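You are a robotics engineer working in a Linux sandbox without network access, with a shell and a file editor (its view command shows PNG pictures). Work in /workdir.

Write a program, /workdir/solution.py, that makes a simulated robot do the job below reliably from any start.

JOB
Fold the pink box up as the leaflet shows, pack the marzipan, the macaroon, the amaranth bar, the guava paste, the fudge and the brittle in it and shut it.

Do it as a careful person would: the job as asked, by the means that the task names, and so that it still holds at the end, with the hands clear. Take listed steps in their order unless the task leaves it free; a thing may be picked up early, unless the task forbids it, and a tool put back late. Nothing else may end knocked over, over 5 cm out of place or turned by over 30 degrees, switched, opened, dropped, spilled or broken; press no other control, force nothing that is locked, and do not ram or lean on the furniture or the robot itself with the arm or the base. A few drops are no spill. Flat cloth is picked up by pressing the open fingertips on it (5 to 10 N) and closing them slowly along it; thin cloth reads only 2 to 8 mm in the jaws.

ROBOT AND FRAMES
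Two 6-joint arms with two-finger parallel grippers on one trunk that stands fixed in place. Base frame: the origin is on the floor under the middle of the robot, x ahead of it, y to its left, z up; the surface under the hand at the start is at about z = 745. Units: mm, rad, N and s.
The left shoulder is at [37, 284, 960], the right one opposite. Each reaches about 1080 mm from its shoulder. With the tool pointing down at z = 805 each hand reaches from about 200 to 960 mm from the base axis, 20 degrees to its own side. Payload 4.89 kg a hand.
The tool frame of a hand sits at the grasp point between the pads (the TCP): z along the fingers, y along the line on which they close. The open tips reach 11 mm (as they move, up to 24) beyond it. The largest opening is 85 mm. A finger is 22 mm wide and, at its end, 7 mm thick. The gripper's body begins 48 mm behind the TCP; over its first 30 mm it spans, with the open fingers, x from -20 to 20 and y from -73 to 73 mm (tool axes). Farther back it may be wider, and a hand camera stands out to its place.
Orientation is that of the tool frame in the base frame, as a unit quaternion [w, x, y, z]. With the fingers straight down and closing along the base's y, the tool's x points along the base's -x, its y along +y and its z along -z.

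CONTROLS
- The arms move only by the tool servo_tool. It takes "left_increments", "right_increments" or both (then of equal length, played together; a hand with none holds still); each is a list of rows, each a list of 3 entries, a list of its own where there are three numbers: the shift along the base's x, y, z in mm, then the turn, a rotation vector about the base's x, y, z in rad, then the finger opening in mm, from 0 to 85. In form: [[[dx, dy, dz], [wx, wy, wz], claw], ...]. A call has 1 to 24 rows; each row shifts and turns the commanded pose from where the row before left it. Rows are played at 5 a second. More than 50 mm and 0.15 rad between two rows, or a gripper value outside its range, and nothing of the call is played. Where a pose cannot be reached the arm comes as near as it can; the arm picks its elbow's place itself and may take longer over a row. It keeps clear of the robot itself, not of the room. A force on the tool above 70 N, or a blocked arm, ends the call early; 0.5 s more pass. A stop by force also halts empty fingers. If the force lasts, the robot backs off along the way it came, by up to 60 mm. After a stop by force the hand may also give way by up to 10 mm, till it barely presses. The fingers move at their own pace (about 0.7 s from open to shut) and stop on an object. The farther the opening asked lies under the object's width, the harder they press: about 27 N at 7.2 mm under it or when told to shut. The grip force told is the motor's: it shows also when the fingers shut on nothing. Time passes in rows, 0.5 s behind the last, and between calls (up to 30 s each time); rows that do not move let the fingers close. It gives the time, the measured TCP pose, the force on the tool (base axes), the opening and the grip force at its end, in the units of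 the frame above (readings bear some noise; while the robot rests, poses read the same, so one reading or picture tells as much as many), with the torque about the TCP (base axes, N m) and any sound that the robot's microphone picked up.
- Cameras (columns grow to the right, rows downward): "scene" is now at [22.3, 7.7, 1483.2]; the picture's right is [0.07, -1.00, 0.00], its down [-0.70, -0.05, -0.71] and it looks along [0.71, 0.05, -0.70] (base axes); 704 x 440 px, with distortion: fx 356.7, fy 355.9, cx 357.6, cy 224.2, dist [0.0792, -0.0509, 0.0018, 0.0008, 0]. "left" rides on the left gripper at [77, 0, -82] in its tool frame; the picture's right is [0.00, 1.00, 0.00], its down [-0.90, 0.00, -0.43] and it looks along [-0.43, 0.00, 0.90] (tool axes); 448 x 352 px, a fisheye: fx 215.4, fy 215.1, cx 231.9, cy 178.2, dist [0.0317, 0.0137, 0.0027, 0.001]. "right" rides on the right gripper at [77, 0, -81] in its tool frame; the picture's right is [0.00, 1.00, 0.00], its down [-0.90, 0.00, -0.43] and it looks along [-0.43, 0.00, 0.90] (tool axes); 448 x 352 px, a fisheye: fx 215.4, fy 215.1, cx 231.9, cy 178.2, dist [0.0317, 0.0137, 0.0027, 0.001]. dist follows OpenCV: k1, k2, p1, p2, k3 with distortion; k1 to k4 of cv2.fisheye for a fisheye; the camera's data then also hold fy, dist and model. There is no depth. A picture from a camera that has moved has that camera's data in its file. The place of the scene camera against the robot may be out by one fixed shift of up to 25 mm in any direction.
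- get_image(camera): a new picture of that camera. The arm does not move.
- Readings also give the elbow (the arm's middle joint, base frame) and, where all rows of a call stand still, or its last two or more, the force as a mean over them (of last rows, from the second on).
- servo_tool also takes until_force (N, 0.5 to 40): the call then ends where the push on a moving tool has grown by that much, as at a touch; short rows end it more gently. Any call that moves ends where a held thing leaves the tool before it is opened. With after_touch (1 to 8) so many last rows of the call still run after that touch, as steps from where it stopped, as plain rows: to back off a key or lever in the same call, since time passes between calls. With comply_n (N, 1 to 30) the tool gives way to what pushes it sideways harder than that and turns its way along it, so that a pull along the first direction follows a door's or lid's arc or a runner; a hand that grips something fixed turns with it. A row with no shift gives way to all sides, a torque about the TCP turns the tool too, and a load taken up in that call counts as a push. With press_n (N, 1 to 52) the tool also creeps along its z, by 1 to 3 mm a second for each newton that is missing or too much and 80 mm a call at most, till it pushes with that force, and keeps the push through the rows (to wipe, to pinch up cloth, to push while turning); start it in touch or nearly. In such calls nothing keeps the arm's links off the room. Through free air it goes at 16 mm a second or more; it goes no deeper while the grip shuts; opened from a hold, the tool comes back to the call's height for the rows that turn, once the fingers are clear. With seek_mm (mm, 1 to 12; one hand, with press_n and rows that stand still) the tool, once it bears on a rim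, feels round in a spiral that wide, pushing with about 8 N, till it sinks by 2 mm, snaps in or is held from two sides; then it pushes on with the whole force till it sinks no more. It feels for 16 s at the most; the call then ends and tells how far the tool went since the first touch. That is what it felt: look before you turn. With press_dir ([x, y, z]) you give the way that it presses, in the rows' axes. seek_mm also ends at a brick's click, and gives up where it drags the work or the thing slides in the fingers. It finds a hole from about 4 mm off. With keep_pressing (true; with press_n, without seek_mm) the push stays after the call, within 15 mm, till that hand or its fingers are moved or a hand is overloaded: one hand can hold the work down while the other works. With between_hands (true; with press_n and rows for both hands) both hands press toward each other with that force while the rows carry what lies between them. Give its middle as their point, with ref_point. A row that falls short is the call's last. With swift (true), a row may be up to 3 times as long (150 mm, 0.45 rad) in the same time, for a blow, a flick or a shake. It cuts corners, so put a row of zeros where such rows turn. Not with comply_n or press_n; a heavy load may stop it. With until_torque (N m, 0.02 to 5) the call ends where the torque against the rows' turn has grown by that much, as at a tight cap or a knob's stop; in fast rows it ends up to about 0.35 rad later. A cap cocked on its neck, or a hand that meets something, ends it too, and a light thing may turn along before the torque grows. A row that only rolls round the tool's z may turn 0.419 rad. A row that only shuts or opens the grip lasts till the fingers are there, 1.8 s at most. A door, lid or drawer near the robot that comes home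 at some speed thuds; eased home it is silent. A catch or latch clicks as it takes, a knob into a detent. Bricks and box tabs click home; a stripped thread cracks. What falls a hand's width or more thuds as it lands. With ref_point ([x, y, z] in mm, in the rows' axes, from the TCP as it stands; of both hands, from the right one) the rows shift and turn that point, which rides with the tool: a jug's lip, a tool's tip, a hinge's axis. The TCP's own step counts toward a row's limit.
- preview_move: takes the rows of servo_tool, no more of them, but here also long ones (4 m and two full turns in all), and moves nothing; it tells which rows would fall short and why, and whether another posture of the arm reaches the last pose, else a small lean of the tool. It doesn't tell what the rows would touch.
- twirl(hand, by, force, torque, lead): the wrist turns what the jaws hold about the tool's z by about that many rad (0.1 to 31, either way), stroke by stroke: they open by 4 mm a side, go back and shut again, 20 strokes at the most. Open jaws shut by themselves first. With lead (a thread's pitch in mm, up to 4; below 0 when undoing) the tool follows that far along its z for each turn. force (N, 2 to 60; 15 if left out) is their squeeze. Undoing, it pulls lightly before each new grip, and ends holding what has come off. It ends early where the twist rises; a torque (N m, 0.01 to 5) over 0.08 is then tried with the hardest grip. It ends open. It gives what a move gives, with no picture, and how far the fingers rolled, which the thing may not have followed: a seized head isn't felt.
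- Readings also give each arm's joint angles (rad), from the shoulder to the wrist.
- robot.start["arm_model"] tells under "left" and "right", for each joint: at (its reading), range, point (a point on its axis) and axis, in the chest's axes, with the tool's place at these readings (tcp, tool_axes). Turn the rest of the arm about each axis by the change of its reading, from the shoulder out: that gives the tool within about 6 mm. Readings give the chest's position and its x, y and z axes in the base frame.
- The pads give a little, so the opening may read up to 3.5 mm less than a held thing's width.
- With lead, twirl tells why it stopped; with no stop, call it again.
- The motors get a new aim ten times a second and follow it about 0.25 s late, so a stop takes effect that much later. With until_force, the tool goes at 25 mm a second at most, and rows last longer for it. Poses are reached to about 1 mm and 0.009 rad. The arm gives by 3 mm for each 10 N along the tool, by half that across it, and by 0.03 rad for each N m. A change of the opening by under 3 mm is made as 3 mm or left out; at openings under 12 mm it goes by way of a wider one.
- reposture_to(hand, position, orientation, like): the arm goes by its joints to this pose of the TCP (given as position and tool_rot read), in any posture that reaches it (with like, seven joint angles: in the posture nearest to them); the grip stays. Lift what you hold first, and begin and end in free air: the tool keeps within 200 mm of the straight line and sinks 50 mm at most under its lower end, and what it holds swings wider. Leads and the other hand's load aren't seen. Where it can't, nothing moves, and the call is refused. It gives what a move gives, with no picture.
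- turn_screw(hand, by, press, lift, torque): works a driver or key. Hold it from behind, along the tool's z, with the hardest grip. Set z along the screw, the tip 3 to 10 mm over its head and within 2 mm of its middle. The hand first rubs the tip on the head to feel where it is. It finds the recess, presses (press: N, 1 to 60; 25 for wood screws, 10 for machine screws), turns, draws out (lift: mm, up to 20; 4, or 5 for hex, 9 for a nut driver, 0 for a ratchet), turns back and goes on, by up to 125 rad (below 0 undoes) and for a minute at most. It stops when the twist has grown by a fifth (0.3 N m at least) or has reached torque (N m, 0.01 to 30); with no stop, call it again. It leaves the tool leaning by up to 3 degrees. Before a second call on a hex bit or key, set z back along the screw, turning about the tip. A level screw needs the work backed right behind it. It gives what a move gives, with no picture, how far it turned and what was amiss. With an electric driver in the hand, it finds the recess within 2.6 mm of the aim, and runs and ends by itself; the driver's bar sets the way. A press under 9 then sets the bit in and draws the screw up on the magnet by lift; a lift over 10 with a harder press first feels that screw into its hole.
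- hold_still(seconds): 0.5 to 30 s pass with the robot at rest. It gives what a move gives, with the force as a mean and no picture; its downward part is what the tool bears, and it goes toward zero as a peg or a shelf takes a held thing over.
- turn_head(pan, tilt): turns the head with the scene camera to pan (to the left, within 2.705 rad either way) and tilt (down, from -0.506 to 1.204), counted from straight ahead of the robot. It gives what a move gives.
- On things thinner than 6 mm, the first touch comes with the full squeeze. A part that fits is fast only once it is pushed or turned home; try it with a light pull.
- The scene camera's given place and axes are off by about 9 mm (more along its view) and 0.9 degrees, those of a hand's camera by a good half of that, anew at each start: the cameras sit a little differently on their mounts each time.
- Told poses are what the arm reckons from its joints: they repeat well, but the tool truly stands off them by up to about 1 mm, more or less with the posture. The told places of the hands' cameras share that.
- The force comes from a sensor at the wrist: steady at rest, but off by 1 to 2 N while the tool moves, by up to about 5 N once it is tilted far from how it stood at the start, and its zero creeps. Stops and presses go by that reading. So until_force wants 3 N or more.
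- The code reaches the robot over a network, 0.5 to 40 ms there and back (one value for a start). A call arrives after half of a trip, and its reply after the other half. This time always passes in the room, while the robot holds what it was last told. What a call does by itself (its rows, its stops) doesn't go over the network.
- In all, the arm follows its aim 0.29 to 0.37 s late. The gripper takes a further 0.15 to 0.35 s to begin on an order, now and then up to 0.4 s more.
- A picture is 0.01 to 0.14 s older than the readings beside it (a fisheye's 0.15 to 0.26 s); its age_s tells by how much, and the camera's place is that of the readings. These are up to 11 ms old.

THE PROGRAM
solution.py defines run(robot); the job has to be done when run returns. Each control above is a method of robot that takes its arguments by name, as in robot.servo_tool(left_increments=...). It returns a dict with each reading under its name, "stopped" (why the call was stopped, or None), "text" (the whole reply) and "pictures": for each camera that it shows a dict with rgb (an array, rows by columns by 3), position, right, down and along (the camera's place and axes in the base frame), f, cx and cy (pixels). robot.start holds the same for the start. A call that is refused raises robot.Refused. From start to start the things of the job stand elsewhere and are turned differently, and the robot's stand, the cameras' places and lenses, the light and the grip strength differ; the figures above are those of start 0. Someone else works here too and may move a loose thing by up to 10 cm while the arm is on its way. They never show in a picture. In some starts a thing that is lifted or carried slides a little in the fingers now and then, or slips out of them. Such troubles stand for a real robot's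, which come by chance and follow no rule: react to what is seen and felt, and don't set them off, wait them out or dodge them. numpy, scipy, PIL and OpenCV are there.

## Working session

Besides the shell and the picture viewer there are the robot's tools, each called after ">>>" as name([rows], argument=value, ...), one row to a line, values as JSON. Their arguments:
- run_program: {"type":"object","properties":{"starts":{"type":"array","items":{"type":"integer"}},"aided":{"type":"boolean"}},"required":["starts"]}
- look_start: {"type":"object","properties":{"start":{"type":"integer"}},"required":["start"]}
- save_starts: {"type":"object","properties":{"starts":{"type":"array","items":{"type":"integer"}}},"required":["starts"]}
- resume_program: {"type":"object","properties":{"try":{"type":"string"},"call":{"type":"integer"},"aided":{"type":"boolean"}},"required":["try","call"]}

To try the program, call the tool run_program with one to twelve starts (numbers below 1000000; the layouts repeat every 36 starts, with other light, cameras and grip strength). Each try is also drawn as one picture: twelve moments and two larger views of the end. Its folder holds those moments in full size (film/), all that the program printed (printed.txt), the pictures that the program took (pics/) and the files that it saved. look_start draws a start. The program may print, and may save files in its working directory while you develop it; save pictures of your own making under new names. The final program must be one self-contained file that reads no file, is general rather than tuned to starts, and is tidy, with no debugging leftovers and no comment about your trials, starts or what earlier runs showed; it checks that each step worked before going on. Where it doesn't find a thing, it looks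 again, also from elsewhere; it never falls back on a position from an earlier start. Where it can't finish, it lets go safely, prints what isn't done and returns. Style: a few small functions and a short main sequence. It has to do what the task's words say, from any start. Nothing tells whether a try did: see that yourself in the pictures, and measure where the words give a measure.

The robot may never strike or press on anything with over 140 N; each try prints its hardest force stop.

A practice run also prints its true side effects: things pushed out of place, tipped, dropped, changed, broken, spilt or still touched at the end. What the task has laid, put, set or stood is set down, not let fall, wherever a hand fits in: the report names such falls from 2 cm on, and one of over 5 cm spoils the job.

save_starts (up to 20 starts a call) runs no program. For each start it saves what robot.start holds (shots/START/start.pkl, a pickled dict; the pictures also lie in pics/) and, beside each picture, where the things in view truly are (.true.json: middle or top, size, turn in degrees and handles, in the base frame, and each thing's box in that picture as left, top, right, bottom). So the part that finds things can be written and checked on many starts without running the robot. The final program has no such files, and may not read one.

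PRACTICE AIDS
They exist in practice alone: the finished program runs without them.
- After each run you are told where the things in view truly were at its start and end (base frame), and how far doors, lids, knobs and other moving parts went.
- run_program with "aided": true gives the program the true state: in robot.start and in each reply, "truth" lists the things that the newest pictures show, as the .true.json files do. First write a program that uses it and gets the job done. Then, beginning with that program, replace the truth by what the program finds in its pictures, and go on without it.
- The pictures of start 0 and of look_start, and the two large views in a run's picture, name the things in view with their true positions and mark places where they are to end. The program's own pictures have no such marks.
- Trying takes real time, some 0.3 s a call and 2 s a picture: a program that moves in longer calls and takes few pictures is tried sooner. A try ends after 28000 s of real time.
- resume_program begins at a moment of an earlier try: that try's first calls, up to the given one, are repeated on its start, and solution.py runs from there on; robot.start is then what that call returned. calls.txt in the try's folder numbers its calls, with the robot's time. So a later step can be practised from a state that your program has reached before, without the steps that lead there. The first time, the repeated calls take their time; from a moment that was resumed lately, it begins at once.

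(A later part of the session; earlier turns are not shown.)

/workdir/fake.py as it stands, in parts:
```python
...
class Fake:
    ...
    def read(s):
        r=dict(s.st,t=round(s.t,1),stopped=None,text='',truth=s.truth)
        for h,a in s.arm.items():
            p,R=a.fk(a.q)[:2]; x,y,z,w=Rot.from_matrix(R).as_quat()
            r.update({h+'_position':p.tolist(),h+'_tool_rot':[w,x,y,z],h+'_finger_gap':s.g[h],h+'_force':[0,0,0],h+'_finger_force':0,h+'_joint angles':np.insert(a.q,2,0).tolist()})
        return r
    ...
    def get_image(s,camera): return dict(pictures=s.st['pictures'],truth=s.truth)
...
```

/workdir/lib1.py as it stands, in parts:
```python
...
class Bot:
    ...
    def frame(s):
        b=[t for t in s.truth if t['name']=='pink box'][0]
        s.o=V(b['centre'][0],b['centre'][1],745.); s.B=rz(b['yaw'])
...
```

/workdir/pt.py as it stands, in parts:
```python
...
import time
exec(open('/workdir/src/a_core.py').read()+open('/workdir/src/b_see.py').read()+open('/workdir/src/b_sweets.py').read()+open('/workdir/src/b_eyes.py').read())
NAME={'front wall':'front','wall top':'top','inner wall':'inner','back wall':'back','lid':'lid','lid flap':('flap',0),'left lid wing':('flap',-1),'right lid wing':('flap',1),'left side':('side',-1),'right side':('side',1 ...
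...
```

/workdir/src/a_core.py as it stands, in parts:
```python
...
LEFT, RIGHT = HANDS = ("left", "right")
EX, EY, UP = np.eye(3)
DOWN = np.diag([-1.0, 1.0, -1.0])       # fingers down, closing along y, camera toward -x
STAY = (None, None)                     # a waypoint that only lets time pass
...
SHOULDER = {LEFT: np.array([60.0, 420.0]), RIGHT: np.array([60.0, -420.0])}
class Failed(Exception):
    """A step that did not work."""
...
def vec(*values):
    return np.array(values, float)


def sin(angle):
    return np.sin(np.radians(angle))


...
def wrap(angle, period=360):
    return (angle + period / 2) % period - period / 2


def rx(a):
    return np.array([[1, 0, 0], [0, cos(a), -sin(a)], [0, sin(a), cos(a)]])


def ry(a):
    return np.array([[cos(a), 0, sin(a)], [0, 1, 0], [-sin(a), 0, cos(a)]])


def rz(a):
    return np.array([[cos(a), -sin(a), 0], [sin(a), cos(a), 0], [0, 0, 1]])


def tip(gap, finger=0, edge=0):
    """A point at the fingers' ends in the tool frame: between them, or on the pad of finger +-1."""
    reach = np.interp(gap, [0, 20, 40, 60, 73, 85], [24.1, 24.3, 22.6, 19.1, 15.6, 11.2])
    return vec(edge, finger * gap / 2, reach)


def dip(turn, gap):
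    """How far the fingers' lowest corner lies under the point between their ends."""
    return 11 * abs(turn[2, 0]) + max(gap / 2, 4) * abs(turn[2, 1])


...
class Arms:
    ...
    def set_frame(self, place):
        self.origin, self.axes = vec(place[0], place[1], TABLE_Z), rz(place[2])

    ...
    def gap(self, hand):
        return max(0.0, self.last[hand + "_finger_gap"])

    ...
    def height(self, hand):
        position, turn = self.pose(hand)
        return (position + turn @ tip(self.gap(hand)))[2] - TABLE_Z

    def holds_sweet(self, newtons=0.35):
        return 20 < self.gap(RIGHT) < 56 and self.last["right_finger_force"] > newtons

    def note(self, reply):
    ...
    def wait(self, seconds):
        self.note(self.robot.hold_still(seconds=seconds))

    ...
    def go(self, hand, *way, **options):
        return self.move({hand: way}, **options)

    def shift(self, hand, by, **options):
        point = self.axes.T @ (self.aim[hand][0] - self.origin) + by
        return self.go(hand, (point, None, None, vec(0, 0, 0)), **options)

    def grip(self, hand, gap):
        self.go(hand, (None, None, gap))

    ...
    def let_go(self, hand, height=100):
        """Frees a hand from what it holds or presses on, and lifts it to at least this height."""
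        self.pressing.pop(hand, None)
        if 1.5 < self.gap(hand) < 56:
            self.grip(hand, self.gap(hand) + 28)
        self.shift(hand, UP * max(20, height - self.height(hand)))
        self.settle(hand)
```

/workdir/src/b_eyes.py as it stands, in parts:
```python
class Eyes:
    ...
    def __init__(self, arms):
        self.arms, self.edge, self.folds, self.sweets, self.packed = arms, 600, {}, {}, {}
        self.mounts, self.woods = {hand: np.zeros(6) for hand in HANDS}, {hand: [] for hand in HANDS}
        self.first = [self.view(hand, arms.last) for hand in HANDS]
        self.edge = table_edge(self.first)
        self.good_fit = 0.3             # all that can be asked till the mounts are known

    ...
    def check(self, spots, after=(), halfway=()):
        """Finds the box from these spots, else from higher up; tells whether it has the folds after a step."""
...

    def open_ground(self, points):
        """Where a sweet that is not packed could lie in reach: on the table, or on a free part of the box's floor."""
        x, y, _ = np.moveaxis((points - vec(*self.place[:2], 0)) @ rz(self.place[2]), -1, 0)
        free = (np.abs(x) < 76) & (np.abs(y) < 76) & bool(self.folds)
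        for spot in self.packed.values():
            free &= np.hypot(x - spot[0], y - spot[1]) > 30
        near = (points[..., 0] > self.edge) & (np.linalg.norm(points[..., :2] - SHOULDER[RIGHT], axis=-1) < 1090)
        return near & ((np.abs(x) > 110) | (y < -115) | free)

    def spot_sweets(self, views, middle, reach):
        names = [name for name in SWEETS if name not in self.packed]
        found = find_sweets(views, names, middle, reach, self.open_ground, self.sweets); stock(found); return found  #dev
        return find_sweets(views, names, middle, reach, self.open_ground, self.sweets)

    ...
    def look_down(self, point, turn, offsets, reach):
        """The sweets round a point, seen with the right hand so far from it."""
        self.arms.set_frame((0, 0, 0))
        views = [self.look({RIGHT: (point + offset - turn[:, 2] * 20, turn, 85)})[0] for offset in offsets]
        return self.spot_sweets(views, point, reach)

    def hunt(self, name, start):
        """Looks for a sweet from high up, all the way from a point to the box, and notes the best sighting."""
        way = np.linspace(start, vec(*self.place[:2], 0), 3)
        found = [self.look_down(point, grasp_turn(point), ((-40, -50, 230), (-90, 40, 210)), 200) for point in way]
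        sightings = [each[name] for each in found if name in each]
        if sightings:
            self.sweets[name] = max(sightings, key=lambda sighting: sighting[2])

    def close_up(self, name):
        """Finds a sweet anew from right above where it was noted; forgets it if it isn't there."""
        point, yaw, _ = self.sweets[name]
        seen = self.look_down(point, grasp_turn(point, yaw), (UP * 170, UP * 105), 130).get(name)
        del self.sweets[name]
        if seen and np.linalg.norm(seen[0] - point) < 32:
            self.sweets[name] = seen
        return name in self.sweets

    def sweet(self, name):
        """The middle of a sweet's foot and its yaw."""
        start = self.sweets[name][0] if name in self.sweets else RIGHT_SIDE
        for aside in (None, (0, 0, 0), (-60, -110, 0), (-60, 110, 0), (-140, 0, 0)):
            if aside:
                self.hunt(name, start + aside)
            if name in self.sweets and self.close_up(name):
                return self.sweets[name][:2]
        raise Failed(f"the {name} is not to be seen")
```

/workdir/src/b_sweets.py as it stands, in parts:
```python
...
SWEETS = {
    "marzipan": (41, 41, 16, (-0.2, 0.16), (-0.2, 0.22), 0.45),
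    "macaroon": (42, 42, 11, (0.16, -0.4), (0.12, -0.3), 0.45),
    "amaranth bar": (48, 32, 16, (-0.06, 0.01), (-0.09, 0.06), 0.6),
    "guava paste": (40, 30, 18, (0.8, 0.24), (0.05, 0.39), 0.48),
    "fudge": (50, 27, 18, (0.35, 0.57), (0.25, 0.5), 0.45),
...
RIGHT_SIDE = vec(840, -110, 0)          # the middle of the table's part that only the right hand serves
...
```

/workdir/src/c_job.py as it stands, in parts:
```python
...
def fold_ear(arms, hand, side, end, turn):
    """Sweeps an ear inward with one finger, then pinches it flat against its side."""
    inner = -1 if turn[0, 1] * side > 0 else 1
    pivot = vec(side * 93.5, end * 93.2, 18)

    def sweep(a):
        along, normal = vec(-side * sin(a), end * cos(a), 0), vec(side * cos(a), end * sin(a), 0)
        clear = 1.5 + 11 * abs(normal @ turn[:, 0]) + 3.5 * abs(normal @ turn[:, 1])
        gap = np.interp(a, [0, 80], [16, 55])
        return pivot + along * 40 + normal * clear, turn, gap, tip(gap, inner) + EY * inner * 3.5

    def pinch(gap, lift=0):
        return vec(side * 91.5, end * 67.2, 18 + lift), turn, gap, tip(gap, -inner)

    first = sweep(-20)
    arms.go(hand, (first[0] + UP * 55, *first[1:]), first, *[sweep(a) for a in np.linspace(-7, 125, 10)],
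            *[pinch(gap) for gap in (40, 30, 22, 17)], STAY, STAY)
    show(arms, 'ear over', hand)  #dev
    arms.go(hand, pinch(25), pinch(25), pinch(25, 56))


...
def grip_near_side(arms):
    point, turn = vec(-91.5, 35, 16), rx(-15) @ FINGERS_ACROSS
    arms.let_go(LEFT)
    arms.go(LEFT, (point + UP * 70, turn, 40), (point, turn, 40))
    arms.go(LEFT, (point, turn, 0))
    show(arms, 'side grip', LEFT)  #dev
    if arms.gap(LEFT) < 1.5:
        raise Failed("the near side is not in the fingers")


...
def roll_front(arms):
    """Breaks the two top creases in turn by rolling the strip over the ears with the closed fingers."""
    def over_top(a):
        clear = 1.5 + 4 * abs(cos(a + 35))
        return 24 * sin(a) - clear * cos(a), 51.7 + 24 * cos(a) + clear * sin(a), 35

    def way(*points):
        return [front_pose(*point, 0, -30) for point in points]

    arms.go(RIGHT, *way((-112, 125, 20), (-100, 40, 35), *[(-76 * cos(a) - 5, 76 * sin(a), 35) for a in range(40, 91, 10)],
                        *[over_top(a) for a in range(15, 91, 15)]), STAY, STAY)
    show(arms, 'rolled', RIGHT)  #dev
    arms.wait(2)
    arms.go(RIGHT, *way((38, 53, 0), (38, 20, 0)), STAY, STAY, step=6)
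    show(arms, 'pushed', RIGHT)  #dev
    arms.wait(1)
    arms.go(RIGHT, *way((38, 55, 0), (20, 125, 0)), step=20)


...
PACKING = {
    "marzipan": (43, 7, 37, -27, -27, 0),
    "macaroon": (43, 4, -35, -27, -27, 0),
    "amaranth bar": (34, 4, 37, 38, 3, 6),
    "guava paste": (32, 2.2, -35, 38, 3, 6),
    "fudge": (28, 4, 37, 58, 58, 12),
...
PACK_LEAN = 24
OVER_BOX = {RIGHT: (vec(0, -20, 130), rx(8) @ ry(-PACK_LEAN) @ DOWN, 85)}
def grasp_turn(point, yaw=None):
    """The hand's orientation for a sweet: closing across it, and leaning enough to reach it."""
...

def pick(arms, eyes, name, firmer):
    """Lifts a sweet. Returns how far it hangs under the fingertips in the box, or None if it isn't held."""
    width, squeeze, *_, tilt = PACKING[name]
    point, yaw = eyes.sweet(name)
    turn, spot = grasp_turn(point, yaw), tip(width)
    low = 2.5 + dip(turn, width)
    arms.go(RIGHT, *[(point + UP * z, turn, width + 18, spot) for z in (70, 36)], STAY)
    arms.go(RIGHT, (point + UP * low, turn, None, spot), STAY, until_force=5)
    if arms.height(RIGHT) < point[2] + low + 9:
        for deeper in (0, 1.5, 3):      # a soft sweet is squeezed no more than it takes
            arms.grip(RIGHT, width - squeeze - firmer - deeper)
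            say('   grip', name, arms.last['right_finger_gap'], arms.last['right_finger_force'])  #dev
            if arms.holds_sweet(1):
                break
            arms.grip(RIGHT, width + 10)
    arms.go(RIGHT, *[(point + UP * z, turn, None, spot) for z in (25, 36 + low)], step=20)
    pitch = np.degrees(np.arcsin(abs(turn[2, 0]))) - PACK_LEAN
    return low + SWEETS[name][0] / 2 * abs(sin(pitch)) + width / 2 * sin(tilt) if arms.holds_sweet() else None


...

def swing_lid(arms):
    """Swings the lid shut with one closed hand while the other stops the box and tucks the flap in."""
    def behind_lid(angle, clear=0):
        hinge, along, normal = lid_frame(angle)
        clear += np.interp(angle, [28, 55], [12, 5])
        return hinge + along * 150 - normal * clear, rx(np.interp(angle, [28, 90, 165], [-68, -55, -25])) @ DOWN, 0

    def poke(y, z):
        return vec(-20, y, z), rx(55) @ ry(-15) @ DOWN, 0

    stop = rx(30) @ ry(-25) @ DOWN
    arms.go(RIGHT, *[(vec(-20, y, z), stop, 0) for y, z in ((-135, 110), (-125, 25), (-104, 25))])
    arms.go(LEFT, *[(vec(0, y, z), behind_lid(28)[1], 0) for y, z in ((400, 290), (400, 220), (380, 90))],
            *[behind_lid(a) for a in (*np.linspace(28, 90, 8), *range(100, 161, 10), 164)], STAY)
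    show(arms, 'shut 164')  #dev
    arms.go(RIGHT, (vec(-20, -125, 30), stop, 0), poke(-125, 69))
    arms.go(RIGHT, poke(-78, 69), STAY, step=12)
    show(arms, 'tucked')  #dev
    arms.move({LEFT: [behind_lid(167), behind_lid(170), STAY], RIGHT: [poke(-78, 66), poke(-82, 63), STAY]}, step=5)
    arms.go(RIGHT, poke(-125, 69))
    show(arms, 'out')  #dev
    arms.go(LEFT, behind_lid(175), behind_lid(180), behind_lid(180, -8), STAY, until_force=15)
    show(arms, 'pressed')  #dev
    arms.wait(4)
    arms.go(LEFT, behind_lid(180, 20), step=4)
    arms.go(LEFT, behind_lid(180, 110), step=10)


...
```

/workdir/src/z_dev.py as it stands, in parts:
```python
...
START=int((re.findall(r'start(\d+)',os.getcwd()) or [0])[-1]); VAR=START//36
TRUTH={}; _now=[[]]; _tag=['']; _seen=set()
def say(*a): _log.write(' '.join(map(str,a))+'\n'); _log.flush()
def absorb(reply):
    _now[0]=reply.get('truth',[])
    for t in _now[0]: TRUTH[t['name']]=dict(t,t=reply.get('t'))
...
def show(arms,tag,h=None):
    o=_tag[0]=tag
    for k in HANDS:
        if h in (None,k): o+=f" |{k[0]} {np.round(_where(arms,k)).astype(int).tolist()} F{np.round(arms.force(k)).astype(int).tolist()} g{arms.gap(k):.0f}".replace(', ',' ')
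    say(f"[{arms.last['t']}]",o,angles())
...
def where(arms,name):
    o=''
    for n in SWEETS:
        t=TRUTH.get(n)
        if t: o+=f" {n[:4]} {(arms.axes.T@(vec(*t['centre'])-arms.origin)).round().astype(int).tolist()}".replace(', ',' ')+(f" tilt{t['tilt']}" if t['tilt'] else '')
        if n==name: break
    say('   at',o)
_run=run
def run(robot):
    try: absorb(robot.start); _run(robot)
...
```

```bash
cd /workdir && cp src/c_job.py src/old_c_job_032.txt && cp src/b_eyes.py src/old_b_eyes_032.txt && python - <<'E'
import re
def sub(f,a,b,n=1):
    s=open(f).read(); assert s.count(a)==n,(f,a,s.count(a)); open(f,'w').write(s.replace(a,b))
A,J,Y,S='src/a_core.py','src/c_job.py','src/b_eyes.py','src/b_sweets.py'
sub(A,'''    def holds_sweet(self, newtons=0.35):
        return 20 < self.gap(RIGHT) < 56 and self.last["right_finger_force"] > newtons
''','''    def squeezes(self, newtons):
        return 20 < self.gap(RIGHT) < 56 and self.last["right_finger_force"] > newtons

    def holds_sweet(self):
        """The grip force reads noisily, so a light grip is given three readings."""
        for _ in range(2):
            if not self.squeezes(0.3):
                self.wait(0.5)
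        return self.squeezes(0.3)
''')
sub(S,'(-0.2, 0.22), 0.45)','(-0.2, 0.22), 0.48)')
# --- folding
sub(J,'''    arms.go(LEFT, (point + UP * 70, turn, 40), (point, turn, 40))
    arms.go(LEFT, (point, turn, 0))
''','''    arms.go(LEFT, (point + (-14, 0, 70), turn, 66), STAY, STAY, (point - EX * 14, turn, 66))
    arms.go(LEFT, (point, turn, 0), *[STAY] * 3)
''')
sub(J,'''    arms.go(hand, (first[0] + UP * 55, *first[1:]), first, *[sweep''','''    arms.go(hand, (first[0] + UP * 55, *first[1:]), STAY, STAY, first, *[sweep''')
sub(J,'''    arms.go(RIGHT, *way((-112, 125, 20), (-100, 40, 35), *[''','''    arms.go(RIGHT, *way((-112, 125, 20)), *[STAY] * 3)
    arms.go(RIGHT, *way((-100, 40, 35), *[''')
sub(J,'''    arms.go(RIGHT, *[(vec(-20, y, z), stop, 0) for y, z in ((-135, 110), (-125, 25), (-104, 25))])
''','''    arms.go(RIGHT, (vec(-20, -135, 110), stop, 0), STAY, STAY, *[(vec(-20, y, 25), stop, 0) for y in (-125, -104)])
''')
# --- packing
s=open(J).read(); a=s.index('def pick(arms'); b=s.index('def swing_lid')
s=s[:a]+'''def take(arms, point, turn, width, squeeze):
    """Shuts the fingers on a sweet, no harder than it takes; tells how high their ends stand over its foot."""
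    spot, low = tip(width), 2.5 + dip(turn, width)
    arms.go(RIGHT, *[(point + UP * z, turn, width + 18, spot) for z in (70, 36)], STAY)
    arms.go(RIGHT, (point + UP * low, turn, None, spot), STAY, until_force=5)
    if arms.height(RIGHT) < point[2] + low + 9:
        for deeper in (0, 1.5, 3):
            arms.grip(RIGHT, width - squeeze - deeper)
            say('   grip', arms.last['right_finger_gap'], arms.last['right_finger_force'])  #dev
            if arms.squeezes(1):
                break
            arms.grip(RIGHT, width + 10)
    return low


def pull_clear(arms, eyes, name, point, yaw):
    """Draws a sweet away from the front wall, with the fingers closing along the wall."""
    width, squeeze, *_ = PACKING[name]
    off = 0 if yaw is None else wrap(yaw - eyes.place[2], 180)
    if yaw is not None and abs(off) < 45:
        width = SWEETS[name][0] + 2
    arms.go(RIGHT, (point + UP * 110, grasp_turn(point)))
    take(arms, point, rz(eyes.place[2] + wrap(off, 90) + 90) @ ry(-20) @ DOWN, width, squeeze)
    arms.set_frame(eyes.place)
    arms.shift(RIGHT, vec(0, -175 - eyes.in_box(point)[1], 1), step=15)


def pick(arms, eyes, name, lost):
    """Lifts a sweet. Returns how far it will hang under the fingertips in the box, or None if it isn't held."""
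    width, squeeze, *_, tilt = PACKING[name]
    point, yaw = eyes.sweet(name, lost)
    x, y, _ = eyes.in_box(point)
    if abs(x) < 120 and y > -160:
        say('   PULL', name, round(x), round(y), yaw and round(wrap(yaw - eyes.place[2], 180)))  #dev
        return pull_clear(arms, eyes, name, point, yaw)
    turn = grasp_turn(point, yaw)
    low = take(arms, point, turn, width, squeeze)
    arms.go(RIGHT, *[(point + UP * z, turn, None, tip(width)) for z in (25, 36 + low)], step=20)
    pitch = np.degrees(np.arcsin(abs(turn[2, 0]))) - PACK_LEAN
    return low + SWEETS[name][0] / 2 * abs(sin(pitch)) + width / 2 * sin(tilt) if arms.holds_sweet() else None


def put(arms, eyes, name, hang):
    """Carries the held sweet low over the front wall and sets it down; tells whether it came into the box."""
    width, _, x, entry, y, tilt = PACKING[name]

    def way(*points):
        return [(vec(*point) + UP * hang, rx(tilt) @ ry(-PACK_LEAN) @ DOWN, None, tip(width)) for point in points]

    arms.set_frame(eyes.place)
    start = eyes.in_box(eyes.sweets[name][0])
    if start[1] > -160:                 # it lay beside the box
        arms.shift(RIGHT, -EY * (160 + start[1]))
    arms.go(RIGHT, *way((x, -165, 46)))
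    mishap(arms, eyes, name, way, 0)  #dev
    if not arms.holds_sweet():
        return False
    arms.go(RIGHT, *way((x, -135, 66), (x, -55, 66)))
    mishap(arms, eyes, name, way, 1)  #dev
    if not arms.holds_sweet():          # it fell on one side of the wall or the other
        arms.let_go(RIGHT, 130)
        return not eyes.hunt(name, eyes.before_box())
    arms.go(RIGHT, *way((x, entry, 50), (x, entry, 36)))
    if arms.go(RIGHT, *way(*[(x, entry, z) for z in (13, 10, 7, 5, 3)]), STAY, until_force=4):
        say('   touched', arms.height(RIGHT) - 3 - hang)  #dev
        hang = arms.height(RIGHT) - 3
    if y != entry:                      # a finger shoves the sweet before it to the front wall
        arms.go(RIGHT, *way((x, entry, 7), (x, y, 7), (x, y, 5), (x, y, 3.5)), STAY, until_force=6)
    show(arms, 'down ' + name, RIGHT)  #dev
    arms.grip(RIGHT, width + 7)
    arms.go(RIGHT, *way((x, y, 40)), (*OVER_BOX[RIGHT][:2], None, tip(width)), step=25)
    return True


def pack(arms, eyes):
    eyes.check(OVER_BOX)
    for name in PACKING:
        for again in range(6):
            hang = pick(arms, eyes, name, lost=again > 0)
            if hang is not None and put(arms, eyes, name, hang):
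                break
            say('   LOST', name)  #dev
            arms.let_go(RIGHT, 130)
        else:
            raise Failed(f"the {name} does not stay in the fingers")
        eyes.packed.add(name)
        eyes.check(OVER_BOX)
        where(arms, name)  #dev


'''+s[b:]
open(J,'w').write(s)

sub(Y,'self.packed = arms, 600, {}, {}, {}','self.packed = arms, 600, {}, {}, set()')
s=open(Y).read(); a=s.index('    def open_ground'); b=s.index('    def spot_sweets')
s=s[:a]+'''    def in_box(self, points):
        """Points that are given in x, y and height over the table, in the box frame."""
        return (points - vec(*self.place[:2], 0)) @ rz(self.place[2])

    def before_box(self):
        return vec(*self.place[:2], 0) - rz(self.place[2]) @ EY * 140

    def open_ground(self, points):
        """Where a sweet could lie: on the table, in reach and outside the box."""
        x, y, _ = np.moveaxis(self.in_box(points), -1, 0)
        near = (points[..., 0] > self.edge) & (np.linalg.norm(points[..., :2] - SHOULDER[RIGHT], axis=-1) < 1090)
        return near & ((np.abs(x) > 108) | (y < -110))

'''+s[b:]
a=s.index('    def hunt')
s=s[:a]+'''    def close_up(self, name):
        """Finds a sweet anew from right above where it was noted; tells whether it is there."""
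        point, yaw, _ = self.sweets[name]
        seen = self.look_down(point, grasp_turn(point, yaw), (UP * 170, UP * 105), 130).get(name)
        del self.sweets[name]
        if seen and np.linalg.norm(seen[0] - point) < 32:
            self.sweets[name] = seen
        return name in self.sweets

    def hunt(self, name, start):
        """Looks for a sweet from high up, all the way from a point to the box; tells whether it is found."""
        self.sweets.pop(name, None)
        way = np.linspace(start, self.before_box(), 1 + round(np.linalg.norm(start - self.before_box()) / 140))
        found = [self.look_down(point, grasp_turn(point), ((-40, -50, 230), (-90, 40, 210)), 200) for point in way]
        for sighting in sorted((each[name] for each in found if name in each), key=lambda each: -each[2]):
            self.sweets[name] = sighting
            if self.close_up(name):
                return True
        return False

    def sweet(self, name, lost):
        """The middle of a sweet's foot and its yaw. One that was lost is not expected where it was."""
        start = self.sweets[name][0] if name in self.sweets else RIGHT_SIDE
        if not lost and name in self.sweets and self.close_up(name) or any(
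                self.hunt(name, start + aside) for aside in ((0, 0, 0), (-60, -110, 0), (-60, 110, 0), (-140, 0, 0))):
            return self.sweets[name][:2]
        raise Failed(f"the {name} is not to be seen")
'''
open(Y,'w').write(s)
sub('src/z_dev.py','_run=run\n','def mishap(*a): pass\n_run=run\n')
E
cat > src/x_drop.py <<'E'


_dropped=set()
def mishap(arms,eyes,name,way,stage):
    """dev: deliberate releases, to practise the recovery"""
    if name in _dropped: return
    k=list(PACKING).index(name); rng=np.random.default_rng(START*10+k); kind=(START+k)%6; x=PACKING[name][2]
    if stage==0 and kind<5:
        if kind in (0,3): at=(x+rng.uniform(-20,20),rng.uniform(-150,-128))
        elif kind==1: at=(x+rng.uniform(-30,30),rng.uniform(-200,-160))
        else:
            s=eyes.in_box(eyes.sweets[name][0]); f=rng.uniform(0.45,0.8); at=tuple(s[:2]*(1-f)+f*vec(x,-165))
        roll=rng.uniform(-50,50) if at[1]<-140 else rng.uniform(-15,15)
        p,t,_,sp=way((*at,46 if kind!=0 else 60))[0]
        arms.go(RIGHT,(p+UP*0,rz(roll)@t,None,sp),STAY)
    elif stage==1 and kind==5:
        at=(x,rng.uniform(-112,-70)); arms.go(RIGHT,*way((*at,66)),STAY)
    else: return
    _dropped.add(name); arms.grip(RIGHT,PACKING[name][0]+8); arms.wait(1)
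    r=arms.robot.get_image(camera='right'); absorb(r); t=TRUTH[name]
    say('   DROP',name,'kind',kind,np.round(at),'->',(arms.axes.T@(vec(*t['centre'])-arms.origin)).round(),'tilt',t['tilt'],'yaw',round(wrap(t['yaw']-eyes.place[2],180)))
E
sed -i "s/'FAILED|LOST|touched|Trace|Error|HEARD'/'FAILED|LOST|touched|Trace|Error|HEARD|PULL'/" lg
./mk src/x_drop.py && python -c "import solution" && rm -f log.txt data.pkl; python -m pyflakes solution.py 2>/dev/null | head
```

```text
(no output)
```

>>> run_program(starts=[40,50,58], aided=true)

```text
start 40: the program ran to its end; ended at 559 s after 322 calls; force stops 0; side effects: sweet amaranth was dropped, not set down; sweet coconut was dropped, not set down; macaroon was let fall 5 cm into its place; amaranth bar was let fall 6 cm into its place; picture: runs/034_start40/film.png
truly, at the start (base frame, mm): pink box middle [794.0, 209.0, 746.0], turned -13.0 degrees; marzipan middle [719.0, -69.0, 762.0], turned -6.0 degrees; pink box inside top [795.0, 211.0, 748.0], turned -13.0 degrees; macaroon middle [707.0, -140.0, 764.0], turned -13.0 degrees; amaranth bar middle [796.0, -82.0, 763.0], turned -4.0 degrees; guava paste middle [783.0, -153.0, 763.0], turned -6.0 degrees; fudge middle [873.0, -96.0, 763.0], turned -13.0 degrees; brittle middle [860.0, -167.0, 762.0], turned -4.0 degrees; pink box left side middle [681.0, 235.0, 746.0], turned to 0.0 degrees (shut 90.0, open 0.0); pink box left front ear middle [653.0, 116.0, 746.0], turned to -0.0 degrees (shut 90.0, open 0.0); pink box left back ear middle [708.0, 353.0, 746.0], turned to 0.0 degrees (shut 90.0, open 0.0); sweets board middle [790.0, -118.0, 749.0], turned -100.0 degrees; pink box front wall middle [767.0, 91.0, 746.0],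 turned to -0.0 degrees (shut 90.0, open 0.0); pink box wall top middle [761.0, 63.0, 746.0], turned to -0.0 degrees (shut 90.0, open 0.0); pink box back wall middle [821.0, 328.0, 746.0], turned to -0.0 degrees (shut 90.0, open 0.0); pink box inner wall middle [755.0, 36.0, 746.0], turned to 0.0 degrees (shut 90.0, open 0.0)
truly, at the end (base frame, mm): pink box middle [707.0, 169.0, 746.0], turned 18.0 degrees; marzipan middle [751.0, 157.0, 756.0], turned -15.0 degrees; pink box inside top [706.0, 170.0, 748.0], turned 18.0 degrees; macaroon middle [686.0, 134.0, 758.0], turned 54.0 degrees; amaranth bar middle [751.0, 56.0, 754.0], turned 7.0 degrees; guava paste middle [783.0, -151.0, 763.0], turned -6.0 degrees; fudge middle [872.0, -93.0, 763.0], turned -13.0 degrees; brittle middle [860.0, -164.0, 762.0], turned -4.0 degrees; pink box lid flap middle [618.0, 447.0, 880.0], turned to 84.1 degrees (shut 90.0, open 0.0); pink box wall top middle [735.0, 80.0, 797.0], turned to 89.6 degrees (shut 90.0, open 0.0); pink box left side middle [619.0, 141.0, 772.0], turned to 89.2 degrees (shut 90.0, open 0.0); pink box lid middle [640.0, 378.0, 816.0], turned to -0.7 degrees (shut 90.0, open 0.0); pink box inner wall middle [734.0, 83.0, 772.0], turned to 89.6 degrees (shut 90.0, open 0.0); pink box left lid wing middle [560.0, 346.0, 835.0], turned to 93.7 degrees (shut 90.0, open 0.0); pink box front wall middle [736.0, 76.0, 772.0], turned to 89.4 degrees (shut 90.0, open 0.0); pink box right lid wing middle [723.0, 398.0, 835.0], turned to 94.5 degrees (shut 90.0, open 0.0)
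truly, parts that move: pink box left side turns from 90 (shut) to 0 (open) degrees: 0 at the start, 0 to 136.9 on the way, 89.2 at the end; pink box left front ear turns from 90 (shut) to 0 (open) degrees: -0 at the start, -4.8 to 161.4 on the way, 89.6 at the end; pink box left back ear turns from 90 (shut) to 0 (open) degrees: 0 at the start, -4.8 to 163.4 on the way, 88.4 at the end; pink box front wall turns from 90 (shut) to 0 (open) degrees: -0 at the start, -0 to 91.6 on the way, 89.4 at the end; pink box wall top turns from 90 (shut) to 0 (open) degrees: -0 at the start, -0.2 to 92.6 on the way, 89.6 at the end; pink box back wall turns from 90 (shut) to 0 (open) degrees: -0 at the start, -0.2 to 29.9 on the way, 29.9 at the end; pink box inner wall turns from 90 (shut) to 0 (open) degrees: 0 at the start, 0 to 122 on the way, 89.6 at the end; pink box right back ear turns from 90 (shut) to 0 (open) degrees: 0 at the start, -5.7 to 165.2 on the way, 86.9 at the end
Not done (the amaranth bar is not to be seen): packing the sweets, shutting the lid

start 50: the program ran to its end; ended at 977 s after 630 calls; force stops 0; side effects: sweet guava was dropped, not set down; guava paste was let fall 5 cm into its place; picture: runs/034_start50/film.png
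truly, at the start (base frame, mm): pink box middle [779.0, 206.0, 746.0], turned -3.0 degrees; marzipan middle [780.0, -182.0, 762.0], turned 174.0 degrees; pink box inside top [779.0, 208.0, 748.0], turned -3.0 degrees; macaroon middle [792.0, -111.0, 764.0], turned 167.0 degrees; amaranth bar middle [703.0, -168.0, 763.0], turned 176.0 degrees; guava paste middle [715.0, -97.0, 763.0], turned 174.0 degrees; fudge middle [626.0, -154.0, 763.0], turned 167.0 degrees; brittle middle [639.0, -83.0, 762.0], turned 176.0 degrees; pink box left side middle [663.0, 212.0, 746.0], turned to 0.0 degrees (shut 90.0, open 0.0); pink box left front ear middle [657.0, 90.0, 746.0], turned to -0.0 degrees (shut 90.0, open 0.0); sweets board middle [709.0, -133.0, 749.0], turned 80.0 degrees; pink box left back ear middle [669.0, 333.0, 746.0], turned to 0.0 degrees (shut 90.0, open 0.0); pink box front wall middle [773.0, 85.0, 746.0], turned to -0.0 degrees (shut 90.0, open 0.0); pink box wall top middle [772.0, 56.0, 746.0], turned to -0.0 degrees (shut 90.0, open 0.0); pink box inner wall middle [770.0, 29.0, 746.0], turned to 0.0 degrees (shut 90.0, open 0.0); pink box back wall middle [785.0, 328.0, 746.0], turned to -0.0 degrees (shut 90.0, open 0.0)
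truly, at the end (base frame, mm): pink box middle [708.0, 176.0, 746.0], turned 16.0 degrees; pink box wall top middle [735.0, 86.0, 796.0], turned to 93.0 degrees (shut 90.0, open 0.0); pink box front wall middle [736.0, 83.0, 772.0], turned to 89.4 degrees (shut 90.0, open 0.0); pink box lid flap middle [732.0, 94.0, 779.0], turned to 87.8 degrees (shut 90.0, open 0.0); pink box inner wall middle [734.0, 90.0, 772.0], turned to 86.2 degrees (shut 90.0, open 0.0); sweets board middle [709.0, -118.0, 749.0], turned 83.0 degrees; pink box lid middle [706.0, 183.0, 798.0], turned to 91.7 degrees (shut 90.0, open 0.0); pink box left lid wing middle [625.0, 155.0, 778.0], turned to 93.9 degrees (shut 90.0, open 0.0); pink box left side middle [620.0, 150.0, 772.0], turned to 89.6 degrees (shut 90.0, open 0.0); pink box right side middle [796.0, 202.0, 772.0], turned to 89.5 degrees (shut 90.0, open 0.0); pink box back wall middle [681.0, 270.0, 772.0], turned to 87.4 degrees (shut 90.0, open 0.0); teal t-shirt middle [976.0, -362.0, 781.0], its own corners (two of the hem, then the upper outer ends) [[981.0, -441.0, 750.0], [972.0, -369.0, 750.0], [1074.0, -313.0, 750.0], [899.0, -417.0, 750.0]], the middle of its top edge [999.0, -278.0, 754.0], 21% lying open
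truly, parts that move: pink box left side turns from 90 (shut) to 0 (open) degrees: 0 at the start, 0 to 137.2 on the way, 89.6 at the end; pink box left front ear turns from 90 (shut) to 0 (open) degrees: -0 at the start, -5.4 to 158.2 on the way, 89.6 at the end; pink box left back ear turns from 90 (shut) to 0 (open) degrees: 0 at the start, -5.4 to 161.9 on the way, 86.6 at the end; pink box front wall turns from 90 (shut) to 0 (open) degrees: -0 at the start, -0 to 91.3 on the way, 89.4 at the end; pink box wall top turns from 90 (shut) to 0 (open) degrees: -0 at the start, -0.1 to 97.2 on the way, 93 at the end; pink box inner wall turns from 90 (shut) to 0 (open) degrees: 0 at the start, 0 to 108.5 on the way, 86.2 at the end; pink box back wall turns from 90 (shut) to 0 (open) degrees: -0 at the start, -0.1 to 87.4 on the way, 87.4 at the end; pink box right side turns from 90 (shut) to 0 (open) degrees: 0 at the start, 0 to 137 on the way, 89.5 at the end
The box is folded, packed and shut.

start 58: the program ran to its end; ended at 573 s after 338 calls; force stops 0; side effects: sweet coconut was dropped, not set down; sweet amaranth was dropped, not set down; macaroon was let fall 6 cm into its place; amaranth bar was let fall 5 cm into its place; picture: runs/034_start58/film.png
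truly, at the start (base frame, mm): pink box middle [823.0, 247.0, 746.0], turned 7.0 degrees; marzipan middle [771.0, -119.0, 762.0], turned 3.0 degrees; pink box inside top [823.0, 249.0, 748.0], turned 7.0 degrees; macaroon middle [770.0, -191.0, 764.0], turned -4.0 degrees; amaranth bar middle [849.0, -120.0, 763.0], turned 5.0 degrees; guava paste middle [847.0, -192.0, 763.0], turned 3.0 degrees; fudge middle [926.0, -121.0, 763.0], turned -4.0 degrees; brittle middle [925.0, -193.0, 762.0], turned 5.0 degrees; pink box left side middle [707.0, 233.0, 746.0], turned to 0.0 degrees (shut 90.0, open 0.0); pink box left back ear middle [693.0, 354.0, 746.0], turned to 0.0 degrees (shut 90.0, open 0.0); pink box back wall middle [809.0, 368.0, 746.0], turned to -0.0 degrees (shut 90.0, open 0.0); pink box left front ear middle [722.0, 112.0, 746.0], turned to -0.0 degrees (shut 90.0, open 0.0); pink box left lid wing middle [689.0, 474.0, 746.0], turned to 0.0 degrees (shut 90.0, open 0.0); pink box front wall middle [837.0, 126.0, 746.0], turned to -0.0 degrees (shut 90.0, open 0.0); pink box lid middle [795.0, 484.0, 746.0], turned to 0.0 degrees (shut 90.0, open 0.0); pink box wall top middle [841.0, 98.0, 746.0], turned to -0.0 degrees (shut 90.0, open 0.0)
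truly, at the end (base frame, mm): pink box middle [710.0, 170.0, 746.0], turned 17.0 degrees; marzipan middle [755.0, 159.0, 756.0], turned -55.0 degrees; pink box inside top [709.0, 171.0, 748.0], turned 17.0 degrees; macaroon middle [686.0, 138.0, 758.0], turned 44.0 degrees; amaranth bar middle [765.0, 41.0, 762.0], turned 4.0 degrees; guava paste middle [841.0, -186.0, 763.0], turned 1.0 degrees; fudge middle [924.0, -119.0, 763.0], turned -6.0 degrees; brittle middle [920.0, -191.0, 762.0], turned 3.0 degrees; pink box lid flap middle [625.0, 443.0, 885.0], turned to 88.2 degrees (shut 90.0, open 0.0); pink box wall top middle [737.0, 80.0, 796.0], turned to 93.2 degrees (shut 90.0, open 0.0); pink box left side middle [622.0, 143.0, 772.0], turned to 89.7 degrees (shut 90.0, open 0.0); pink box lid middle [645.0, 378.0, 820.0], turned to -0.6 degrees (shut 90.0, open 0.0); pink box inner wall middle [736.0, 84.0, 772.0], turned to 86.0 degrees (shut 90.0, open 0.0); pink box right lid wing middle [729.0, 396.0, 838.0], turned to 96.9 degrees (shut 90.0, open 0.0); pink box front wall middle [738.0, 77.0, 772.0], turned to 89.4 degrees (shut 90.0, open 0.0); pink box left lid wing middle [566.0, 346.0, 838.0], turned to 94.2 degrees (shut 90.0, open 0.0)
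truly, parts that move: pink box left side turns from 90 (shut) to 0 (open) degrees: 0 at the start, -0.1 to 137 on the way, 89.7 at the end; pink box left back ear turns from 90 (shut) to 0 (open) degrees: 0 at the start, -5 to 160.3 on the way, 87.4 at the end; pink box back wall turns from 90 (shut) to 0 (open) degrees: -0 at the start, -2.4 to 31.6 on the way, 31.6 at the end; pink box left front ear turns from 90 (shut) to 0 (open) degrees: -0 at the start, -5 to 158.6 on the way, 89.6 at the end; pink box left lid wing turns from 90 (shut) to 0 (open) degrees: 0 at the start, -0.4 to 169.8 on the way, 94.2 at the end; pink box front wall turns from 90 (shut) to 0 (open) degrees: -0 at the start, -0.1 to 91.4 on the way, 89.4 at the end; pink box lid turns from 90 (shut) to 0 (open) degrees: 0 at the start, -0.6 to 9.3 on the way, -0.6 at the end; pink box wall top turns from 90 (shut) to 0 (open) degrees: -0 at the start, -0.2 to 97.6 on the way, 93.2 at the end
Not done (the amaranth bar is not to be seen): packing the sweets, shutting the lid
```

```bash
cd /workdir && for s in 40 58 50; do echo == $s; sed -n '/sweets  | marz.*/,$p' runs/034_start$s/log.txt | awk '/DROP/{f=1} f' | grep -v "LOOK\|STOPPED\|joints allow" | cut -c1-170; done
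```

```text
== 40
   DROP marzipan kind 4 [ -12. -198.] -> [ -13. -198.   13.] tilt 14 yaw -21
   LOST marzipan
   sweets  | marz 0.48 e7 z0 | maca 0.41 e5 | amar 0.21 e18 | guav 0.40 e16 | fudg 0.14 e25 | brit 0.17 e29
   sweets  | marz 0.53 e7 z0 | maca 0.61 e9 | amar 0.24 e3 | guav 0.22 e0 | fudg 0.21 e26
   sweets  | marz 0.70 e4 z0 | amar 0.42 e3 | guav 0.07 e16 | fudg 0.41 e25
   grip 40.0 16.6
   touched 5.662610329547888
[450.4] down marzipan |r [38 -28 16] F[0 0 1] g40 box 707 169 y18 fw=89 iw=90 lfe=90 ls=89 rbe=87 rfe=90 rs=89 wt=90 
   at  marz [35 -29 11]
   sweets  | maca 0.64 e2 | amar 0.20 e1 | guav 0.52 e19
   grip 42.8 17.7
   DROP macaroon kind 5 [-35. -83.] -> [-34. -31.  13.] tilt 180 yaw 36
   sweets  | amar 0.10 e23 | guav 0.36 e11 | fudg 0.15 e27
   NOTE ["right hand out of reach, approached as far as the arm can: row 14 (row 14: the arm would meet the robot's body; short by 35.0 mm and 0.035 rad)"]
   ASTRAY right [76.3 11.1 11.3]
   at  marz [50 -30 11] maca [-19 -36 13] tilt180
   sweets  | amar 0.49 e2 | guav 0.48 e3 | fudg 0.58 e21 | brit 0.30 e4
   grip 34.5 20.0
   DROP amaranth bar kind 0 [  28. -131.] -> [  25. -128.    9.] tilt 0 yaw -8
   LOST amaranth bar
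   sweets  | guav 0.48 e3 | fudg 0.32 e21 | brit 0.25 e4
   sweets  | guav 0.33 e10 | fudg 0.22 e26
   sweets  | guav 0.44 e5 | brit 0.22 e12
   sweets  | guav 0.42 e4 | fudg 0.04 e25 | brit 0.19 e29
   sweets  | guav 0.35 e10 | fudg 0.24 e26
   sweets  | guav 0.43 e9 | fudg 0.13 e26
   sweets  | guav 0.38 e15 | fudg 0.04 e28 | brit 0.27 e22
   sweets  | guav 0.35 e10 | fudg 0.21 e27
== 58
   DROP marzipan kind 4 [   1. -236.] -> [   7. -236.    8.] tilt 0 yaw -62
   LOST marzipan
   sweets  | marz 0.86 e1 z0 | maca 0.50 e6 | amar 0.39 e3 | guav 0.40 e12 | fudg 0.36 e10 | brit 0.18 e17
   sweets  | marz 0.71 e5 z0 | amar 0.41 e7 | fudg 0.41 e24
   sweets  | marz 0.76 e1 z0 | amar 0.43 e4 | fudg 0.34 e32
   grip 39.2 15.2
   touched 5.626305870139745
[467.6] down marzipan |r [38 -27 16] F[0 -1 1] g39 box 710 170 y17 fw=89 iw=86 lfe=90 ls=90 rbe=86 rfe=90 rs=90 wt=93 
   at  marz [39 -28 11]
   sweets  | maca 0.57 e2 | amar 0.34 e5 | guav 0.46 e7 | fudg 0.16 e33
   grip 42.8 17.0
   DROP macaroon kind 5 [-35. -88.] -> [-34. -28.  13.] tilt 180 yaw 27
   sweets  | amar 0.43 e6 | fudg 0.27 e24
   NOTE ["right hand out of reach, approached as far as the arm can: row 14 (row 14: the arm would meet the robot's body; short by 33.0 mm and 0.035 rad)"]
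   ASTRAY right [76.5 10.7 10.9]
   at  marz [53 -33 11] maca [-19 -29 13] tilt180
   sweets  | amar 0.51 e1 | guav 0.38 e6 | fudg 0.51 e4 | brit 0.36 e5
   grip 34.0 21.4
   DROP amaranth bar kind 0 [  26. -146.] -> [  23. -147.   17.] tilt 90 yaw -16
   LOST amaranth bar
   sweets  | guav 0.39 e3 | fudg 0.45 e6 | brit 0.20 e32
   sweets  | fudg 0.29 e25
   sweets  | guav 0.47 e7 | fudg 0.35 e9 | brit 0.25 e20
   sweets  | guav 0.37 e20 | fudg 0.26 e28 | brit 0.23 e35
   sweets  | fudg 0.28 e25
   sweets  | guav 0.39 e10 | fudg 0.28 e28 | brit 0.02 e35
   sweets  | guav 0.36 e21 | fudg 0.21 e30 | brit 0.17 e36
   sweets  | fudg 0.30 e25
== 50
   DROP marzipan kind 2 [  13. -233.] -> [  14. -232.    8.] tilt 0 yaw 5
   LOST marzipan
   sweets  | marz 0.79 e1 z0 | maca 0.64 e5 | amar 0.59 e1 | guav 0.47 e1 | fudg 0.77 e0 | brit 0.35 e1
   sweets  | marz 0.76 e3 z0 | maca 0.58 e4 | amar 0.54 e4 | guav 0.39 e1 | fudg 0.57 e3 | brit 0.50 e1
   sweets  | marz 0.76 e3 z0 | maca 0.53 e6 | amar 0.18 e6 | guav 0.53 e4 | brit 0.35 e3
   sweets  | marz 0.66 e1 z0 | maca 0.48 e2 | guav 0.63 e1
   grip 37.0 0.9
   ASTRAY right [ 0.5 -0.1  5.8]
   grip 34.3 0.5
   grip 32.7 0.7
   ASTRAY right [-0.5 -0.5 -6.2]
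   LOST marzipan
   sweets  | marz 0.77 e4 z0 | maca 0.55 e4 | amar 0.56 e4 | guav 0.35 e2 | brit 0.55 e0
   sweets  | marz 0.74 e6 z0 | maca 0.48 e6 | amar 0.21 e5 | guav 0.47 e4 | brit 0.38 e4
   sweets  | marz 0.67 e3 z0 | maca 0.59 e2 | guav 0.48 e2
   grip 39.3 8.8
   LOST marzipan
   sweets  | marz 0.83 e2 z0 | maca 0.54 e5 | amar 0.60 e2 | guav 0.37 e2 | brit 0.32 e1
   sweets  | marz 0.79 e4 z0 | maca 0.52 e6 | amar 0.25 e4 | guav 0.44 e4 | brit 0.37 e2
   sweets  | marz 0.69 e2 z0 | maca 0.50 e2 | guav 0.40 e2
   grip 39.6 10.7
   touched 4.867920897119702
[533.9] down marzipan |r [37 -27 15] F[-3 0 1] g40 box 710 170 y18 fw=89 iw=86 lfe=90 ls=90 rbe=86 rfe=90 rs=90 wt=93 
   at  marz [39 -28 11]
   sweets  | maca 0.70 e2 | amar 0.47 e1 | guav 0.53 e1
   grip 42.9 21.7
   DROP macaroon kind 3 [ -15. -136.] -> [ -11. -133.   10.] tilt 0 yaw -38
   LOST macaroon
   sweets  | maca 0.12 e5 z0 | amar 0.60 e1 | guav 0.34 e1 | fudg 0.45 e2 | brit 0.58 e1
   sweets  | amar 0.27 e5 | guav 0.42 e3 | brit 0.40 e3
   sweets  | maca 0.15 e2 z0 | guav 0.36 e4
   PULL macaroon -13 -133 None
   grip 42.9 16.4
   LOST macaroon
   sweets  | maca 0.37 e3 z0 | amar 0.26 e6 | guav 0.44 e4 | fudg 0.17 e16 | brit 0.53 e3
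   sweets  | maca 0.42 e1 z0 | guav 0.35 e2
   grip 42.9 17.1
   LOST macaroon
   sweets  | maca 0.38 e4 z0 | amar 0.51 e3 | guav 0.39 e4 | fudg 0.32 e4 | brit 0.55 e3
   sweets  | maca 0.49 e2 z0 | guav 0.35 e2
   grip 42.9 16.2
[629.3] down macaroon |r [-35 -27 10] F[-1 0 1] g43 box 710 170 y18 fw=89 iw=86 lbe=87 lfe=90 ls=90 rfe=90 rs=90 wt=93 
   at  marz [40 -28 11] maca [-33 -27 13]
   sweets  | amar 0.41 e1 | guav 0.36 e4 | fudg 0.76 e1 | brit 0.56 e1
   grip 34.0 16.9
   DROP amaranth bar kind 4 [ -29. -237.] -> [   1. -205.    9.] tilt 0 yaw -2
   LOST amaranth bar
   sweets  | guav 0.39 e4 | fudg 0.78 e2 | brit 0.44 e1
   sweets  | guav 0.41 e4 | brit 0.37 e2
   sweets  | guav 0.36 e12 | fudg 0.69 e5 | brit 0.08 e2
   sweets  | amar 0.01 e1 z0 | guav 0.39 e3 | fudg 0.78 e1 | brit 0.41 e1
   sweets  | guav 0.43 e4 | brit 0.39 e3
   sweets  | guav 0.43 e2
   sweets  | amar 0.06 e1 z0 | guav 0.31 e23 | fudg 0.76 e5 | brit 0.43 e2
   sweets  | guav 0.41 e2 | brit 0.38 e3
   sweets  | amar 0.05 e1 z0 | guav 0.45 e2
   grip 34.0 16.9
   touched 5.462569538806823
[716.1] down amaranth bar |r [37 3 20] F[-2 1 4] g34 box 710 170 y18 bw=30 fw=89 iw=86 ls=90 rbe=86 rfe=90 rs=90 wt=93 
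   at  marz [39 -41 11] maca [-38 -27 13] amar [34 5 12]
   sweets  | guav 0.43 e2 | fudg 0.81 e2 | brit 0.60 e1
   grip 28.7 3.0
   DROP guava paste kind 5 [-35. -95.] -> [-34. -62.  12.] tilt 180 yaw 3
   sweets  | brit 0.33 e3
   NOTE ["right hand out of reach, approached as far as the arm can: row 14 (row 14: the arm would meet the robot's body; short by 35.0 mm and 0.035 rad)"]
   ASTRAY right [77.2 11.  11.6]
   at  marz [53 -41 11] maca [-24 -21 13] amar [47 4 12] guav [-19 -63 12] tilt180
   sweets  | fudg 0.80 e2 | brit 0.39 e2
   grip 28.1 16.9
   DROP fudge kind 0 [  18. -149.] -> [  22. -139.    9.] tilt 0 yaw 31
   LOST fudge
   sweets  | brit 0.44 e4
   sweets  | fudg 0.02 e3 z0 | brit 0.40 e2
   sweets  | fudg 0.17 e3 z0 | brit 0.53 e2
   sweets  | fudg 0.24 e3 z0
   PULL fudge 19 -139 34
   grip 52.5 17.0
   LOST fudge
   sweets  | fudg 0.43 e3 z0 | brit 0.26 e4
   sweets  | fudg 0.65 e4 z0
   grip 28.1 17.2
[830.8] down fudge |r [37 58 13] F[-1 -1 -1] g28 box 710 170 y18 bw=30 iw=86 lbe=87 ls=90 lf=83 rbe=86 rs=90 wt=93 
   at  marz [43 -41 11] maca [-33 -20 13] amar [38 5 12] guav [-29 -62 12] tilt180 fudg [31 58 12]
   sweets  | brit 0.41 e1
   grip 32.0 16.3
   DROP brittle kind 1 [ -14. -172.] -> [  10. -148.    8.] tilt 0 yaw -48
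   LOST brittle
   sweets  | brit 0.04 e5 z0
   sweets  | brit 0.06 e1 z0
   sweets  | brit 0.29 e1 z0
   PULL brittle 10 -149 -47
   grip 32.0 17.4
   LOST brittle
   sweets  | brit 0.08 e2 z0
   sweets  | brit 0.37 e2 z0
   grip 28.1 0.1
   grip 26.1 0.2
   grip 25.1 0.1
   LOST brittle
   sweets  | brit 0.14 e4 z0
   sweets  | brit 0.40 e1 z0
   grip 32.0 17.2
[939.9] down brittle |r [-35 57 13] F[-1 -1 0] g32 box 710 170 y18 bw=30 iw=86 lbe=87 lfe=90 ls=90 lf=83 rbe=86 rs=90 
   at  marz [43 -40 11] maca [-33 -20 13] amar [38 5 12] guav [-29 -62 12] tilt180 fudg [31 58 12] brit [-35 57 11]
[956.9] shut 164 |l [-1 -45 97] F[0 -1 1] g0 |r [-20 -103 25] F[-1 -2 -2] g0 box 708 176 y17 fw=89 iw=86 lfe=90 llw=94 lid=73 lf=83 rfe=90 wt=93 
[960.3] tucked |l [-1 -44 98] F[0 0 2] g0 |r [-20 -78 69] F[-1 -4 -4] g0 box 708 176 y17 fw=89 iw=86 lfe=90 llw=94 lid=73 lf=113 rfe=90 wt=93 
[962.8] out |l [-2 -48 82] F[0 -1 2] g0 |r [-20 -124 69] F[0 -2 -3] g0 box 708 176 y16 fw=89 iw=86 lfe=90 llw=94 lid=79 lf=96 rlw=96 wt=93 
[965.1] pressed |l [-1 -52 49] F[-1 -2 5] g0 |r [-20 -124 69] F[0 -2 -3] g0 box 708 176 y16 fw=89 iw=86 lfe=90 llw=94 lid=92 lf=89 rfe=90 wt=93 
   evidence 0.96 {'back': 90, 'lid': 91}
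```

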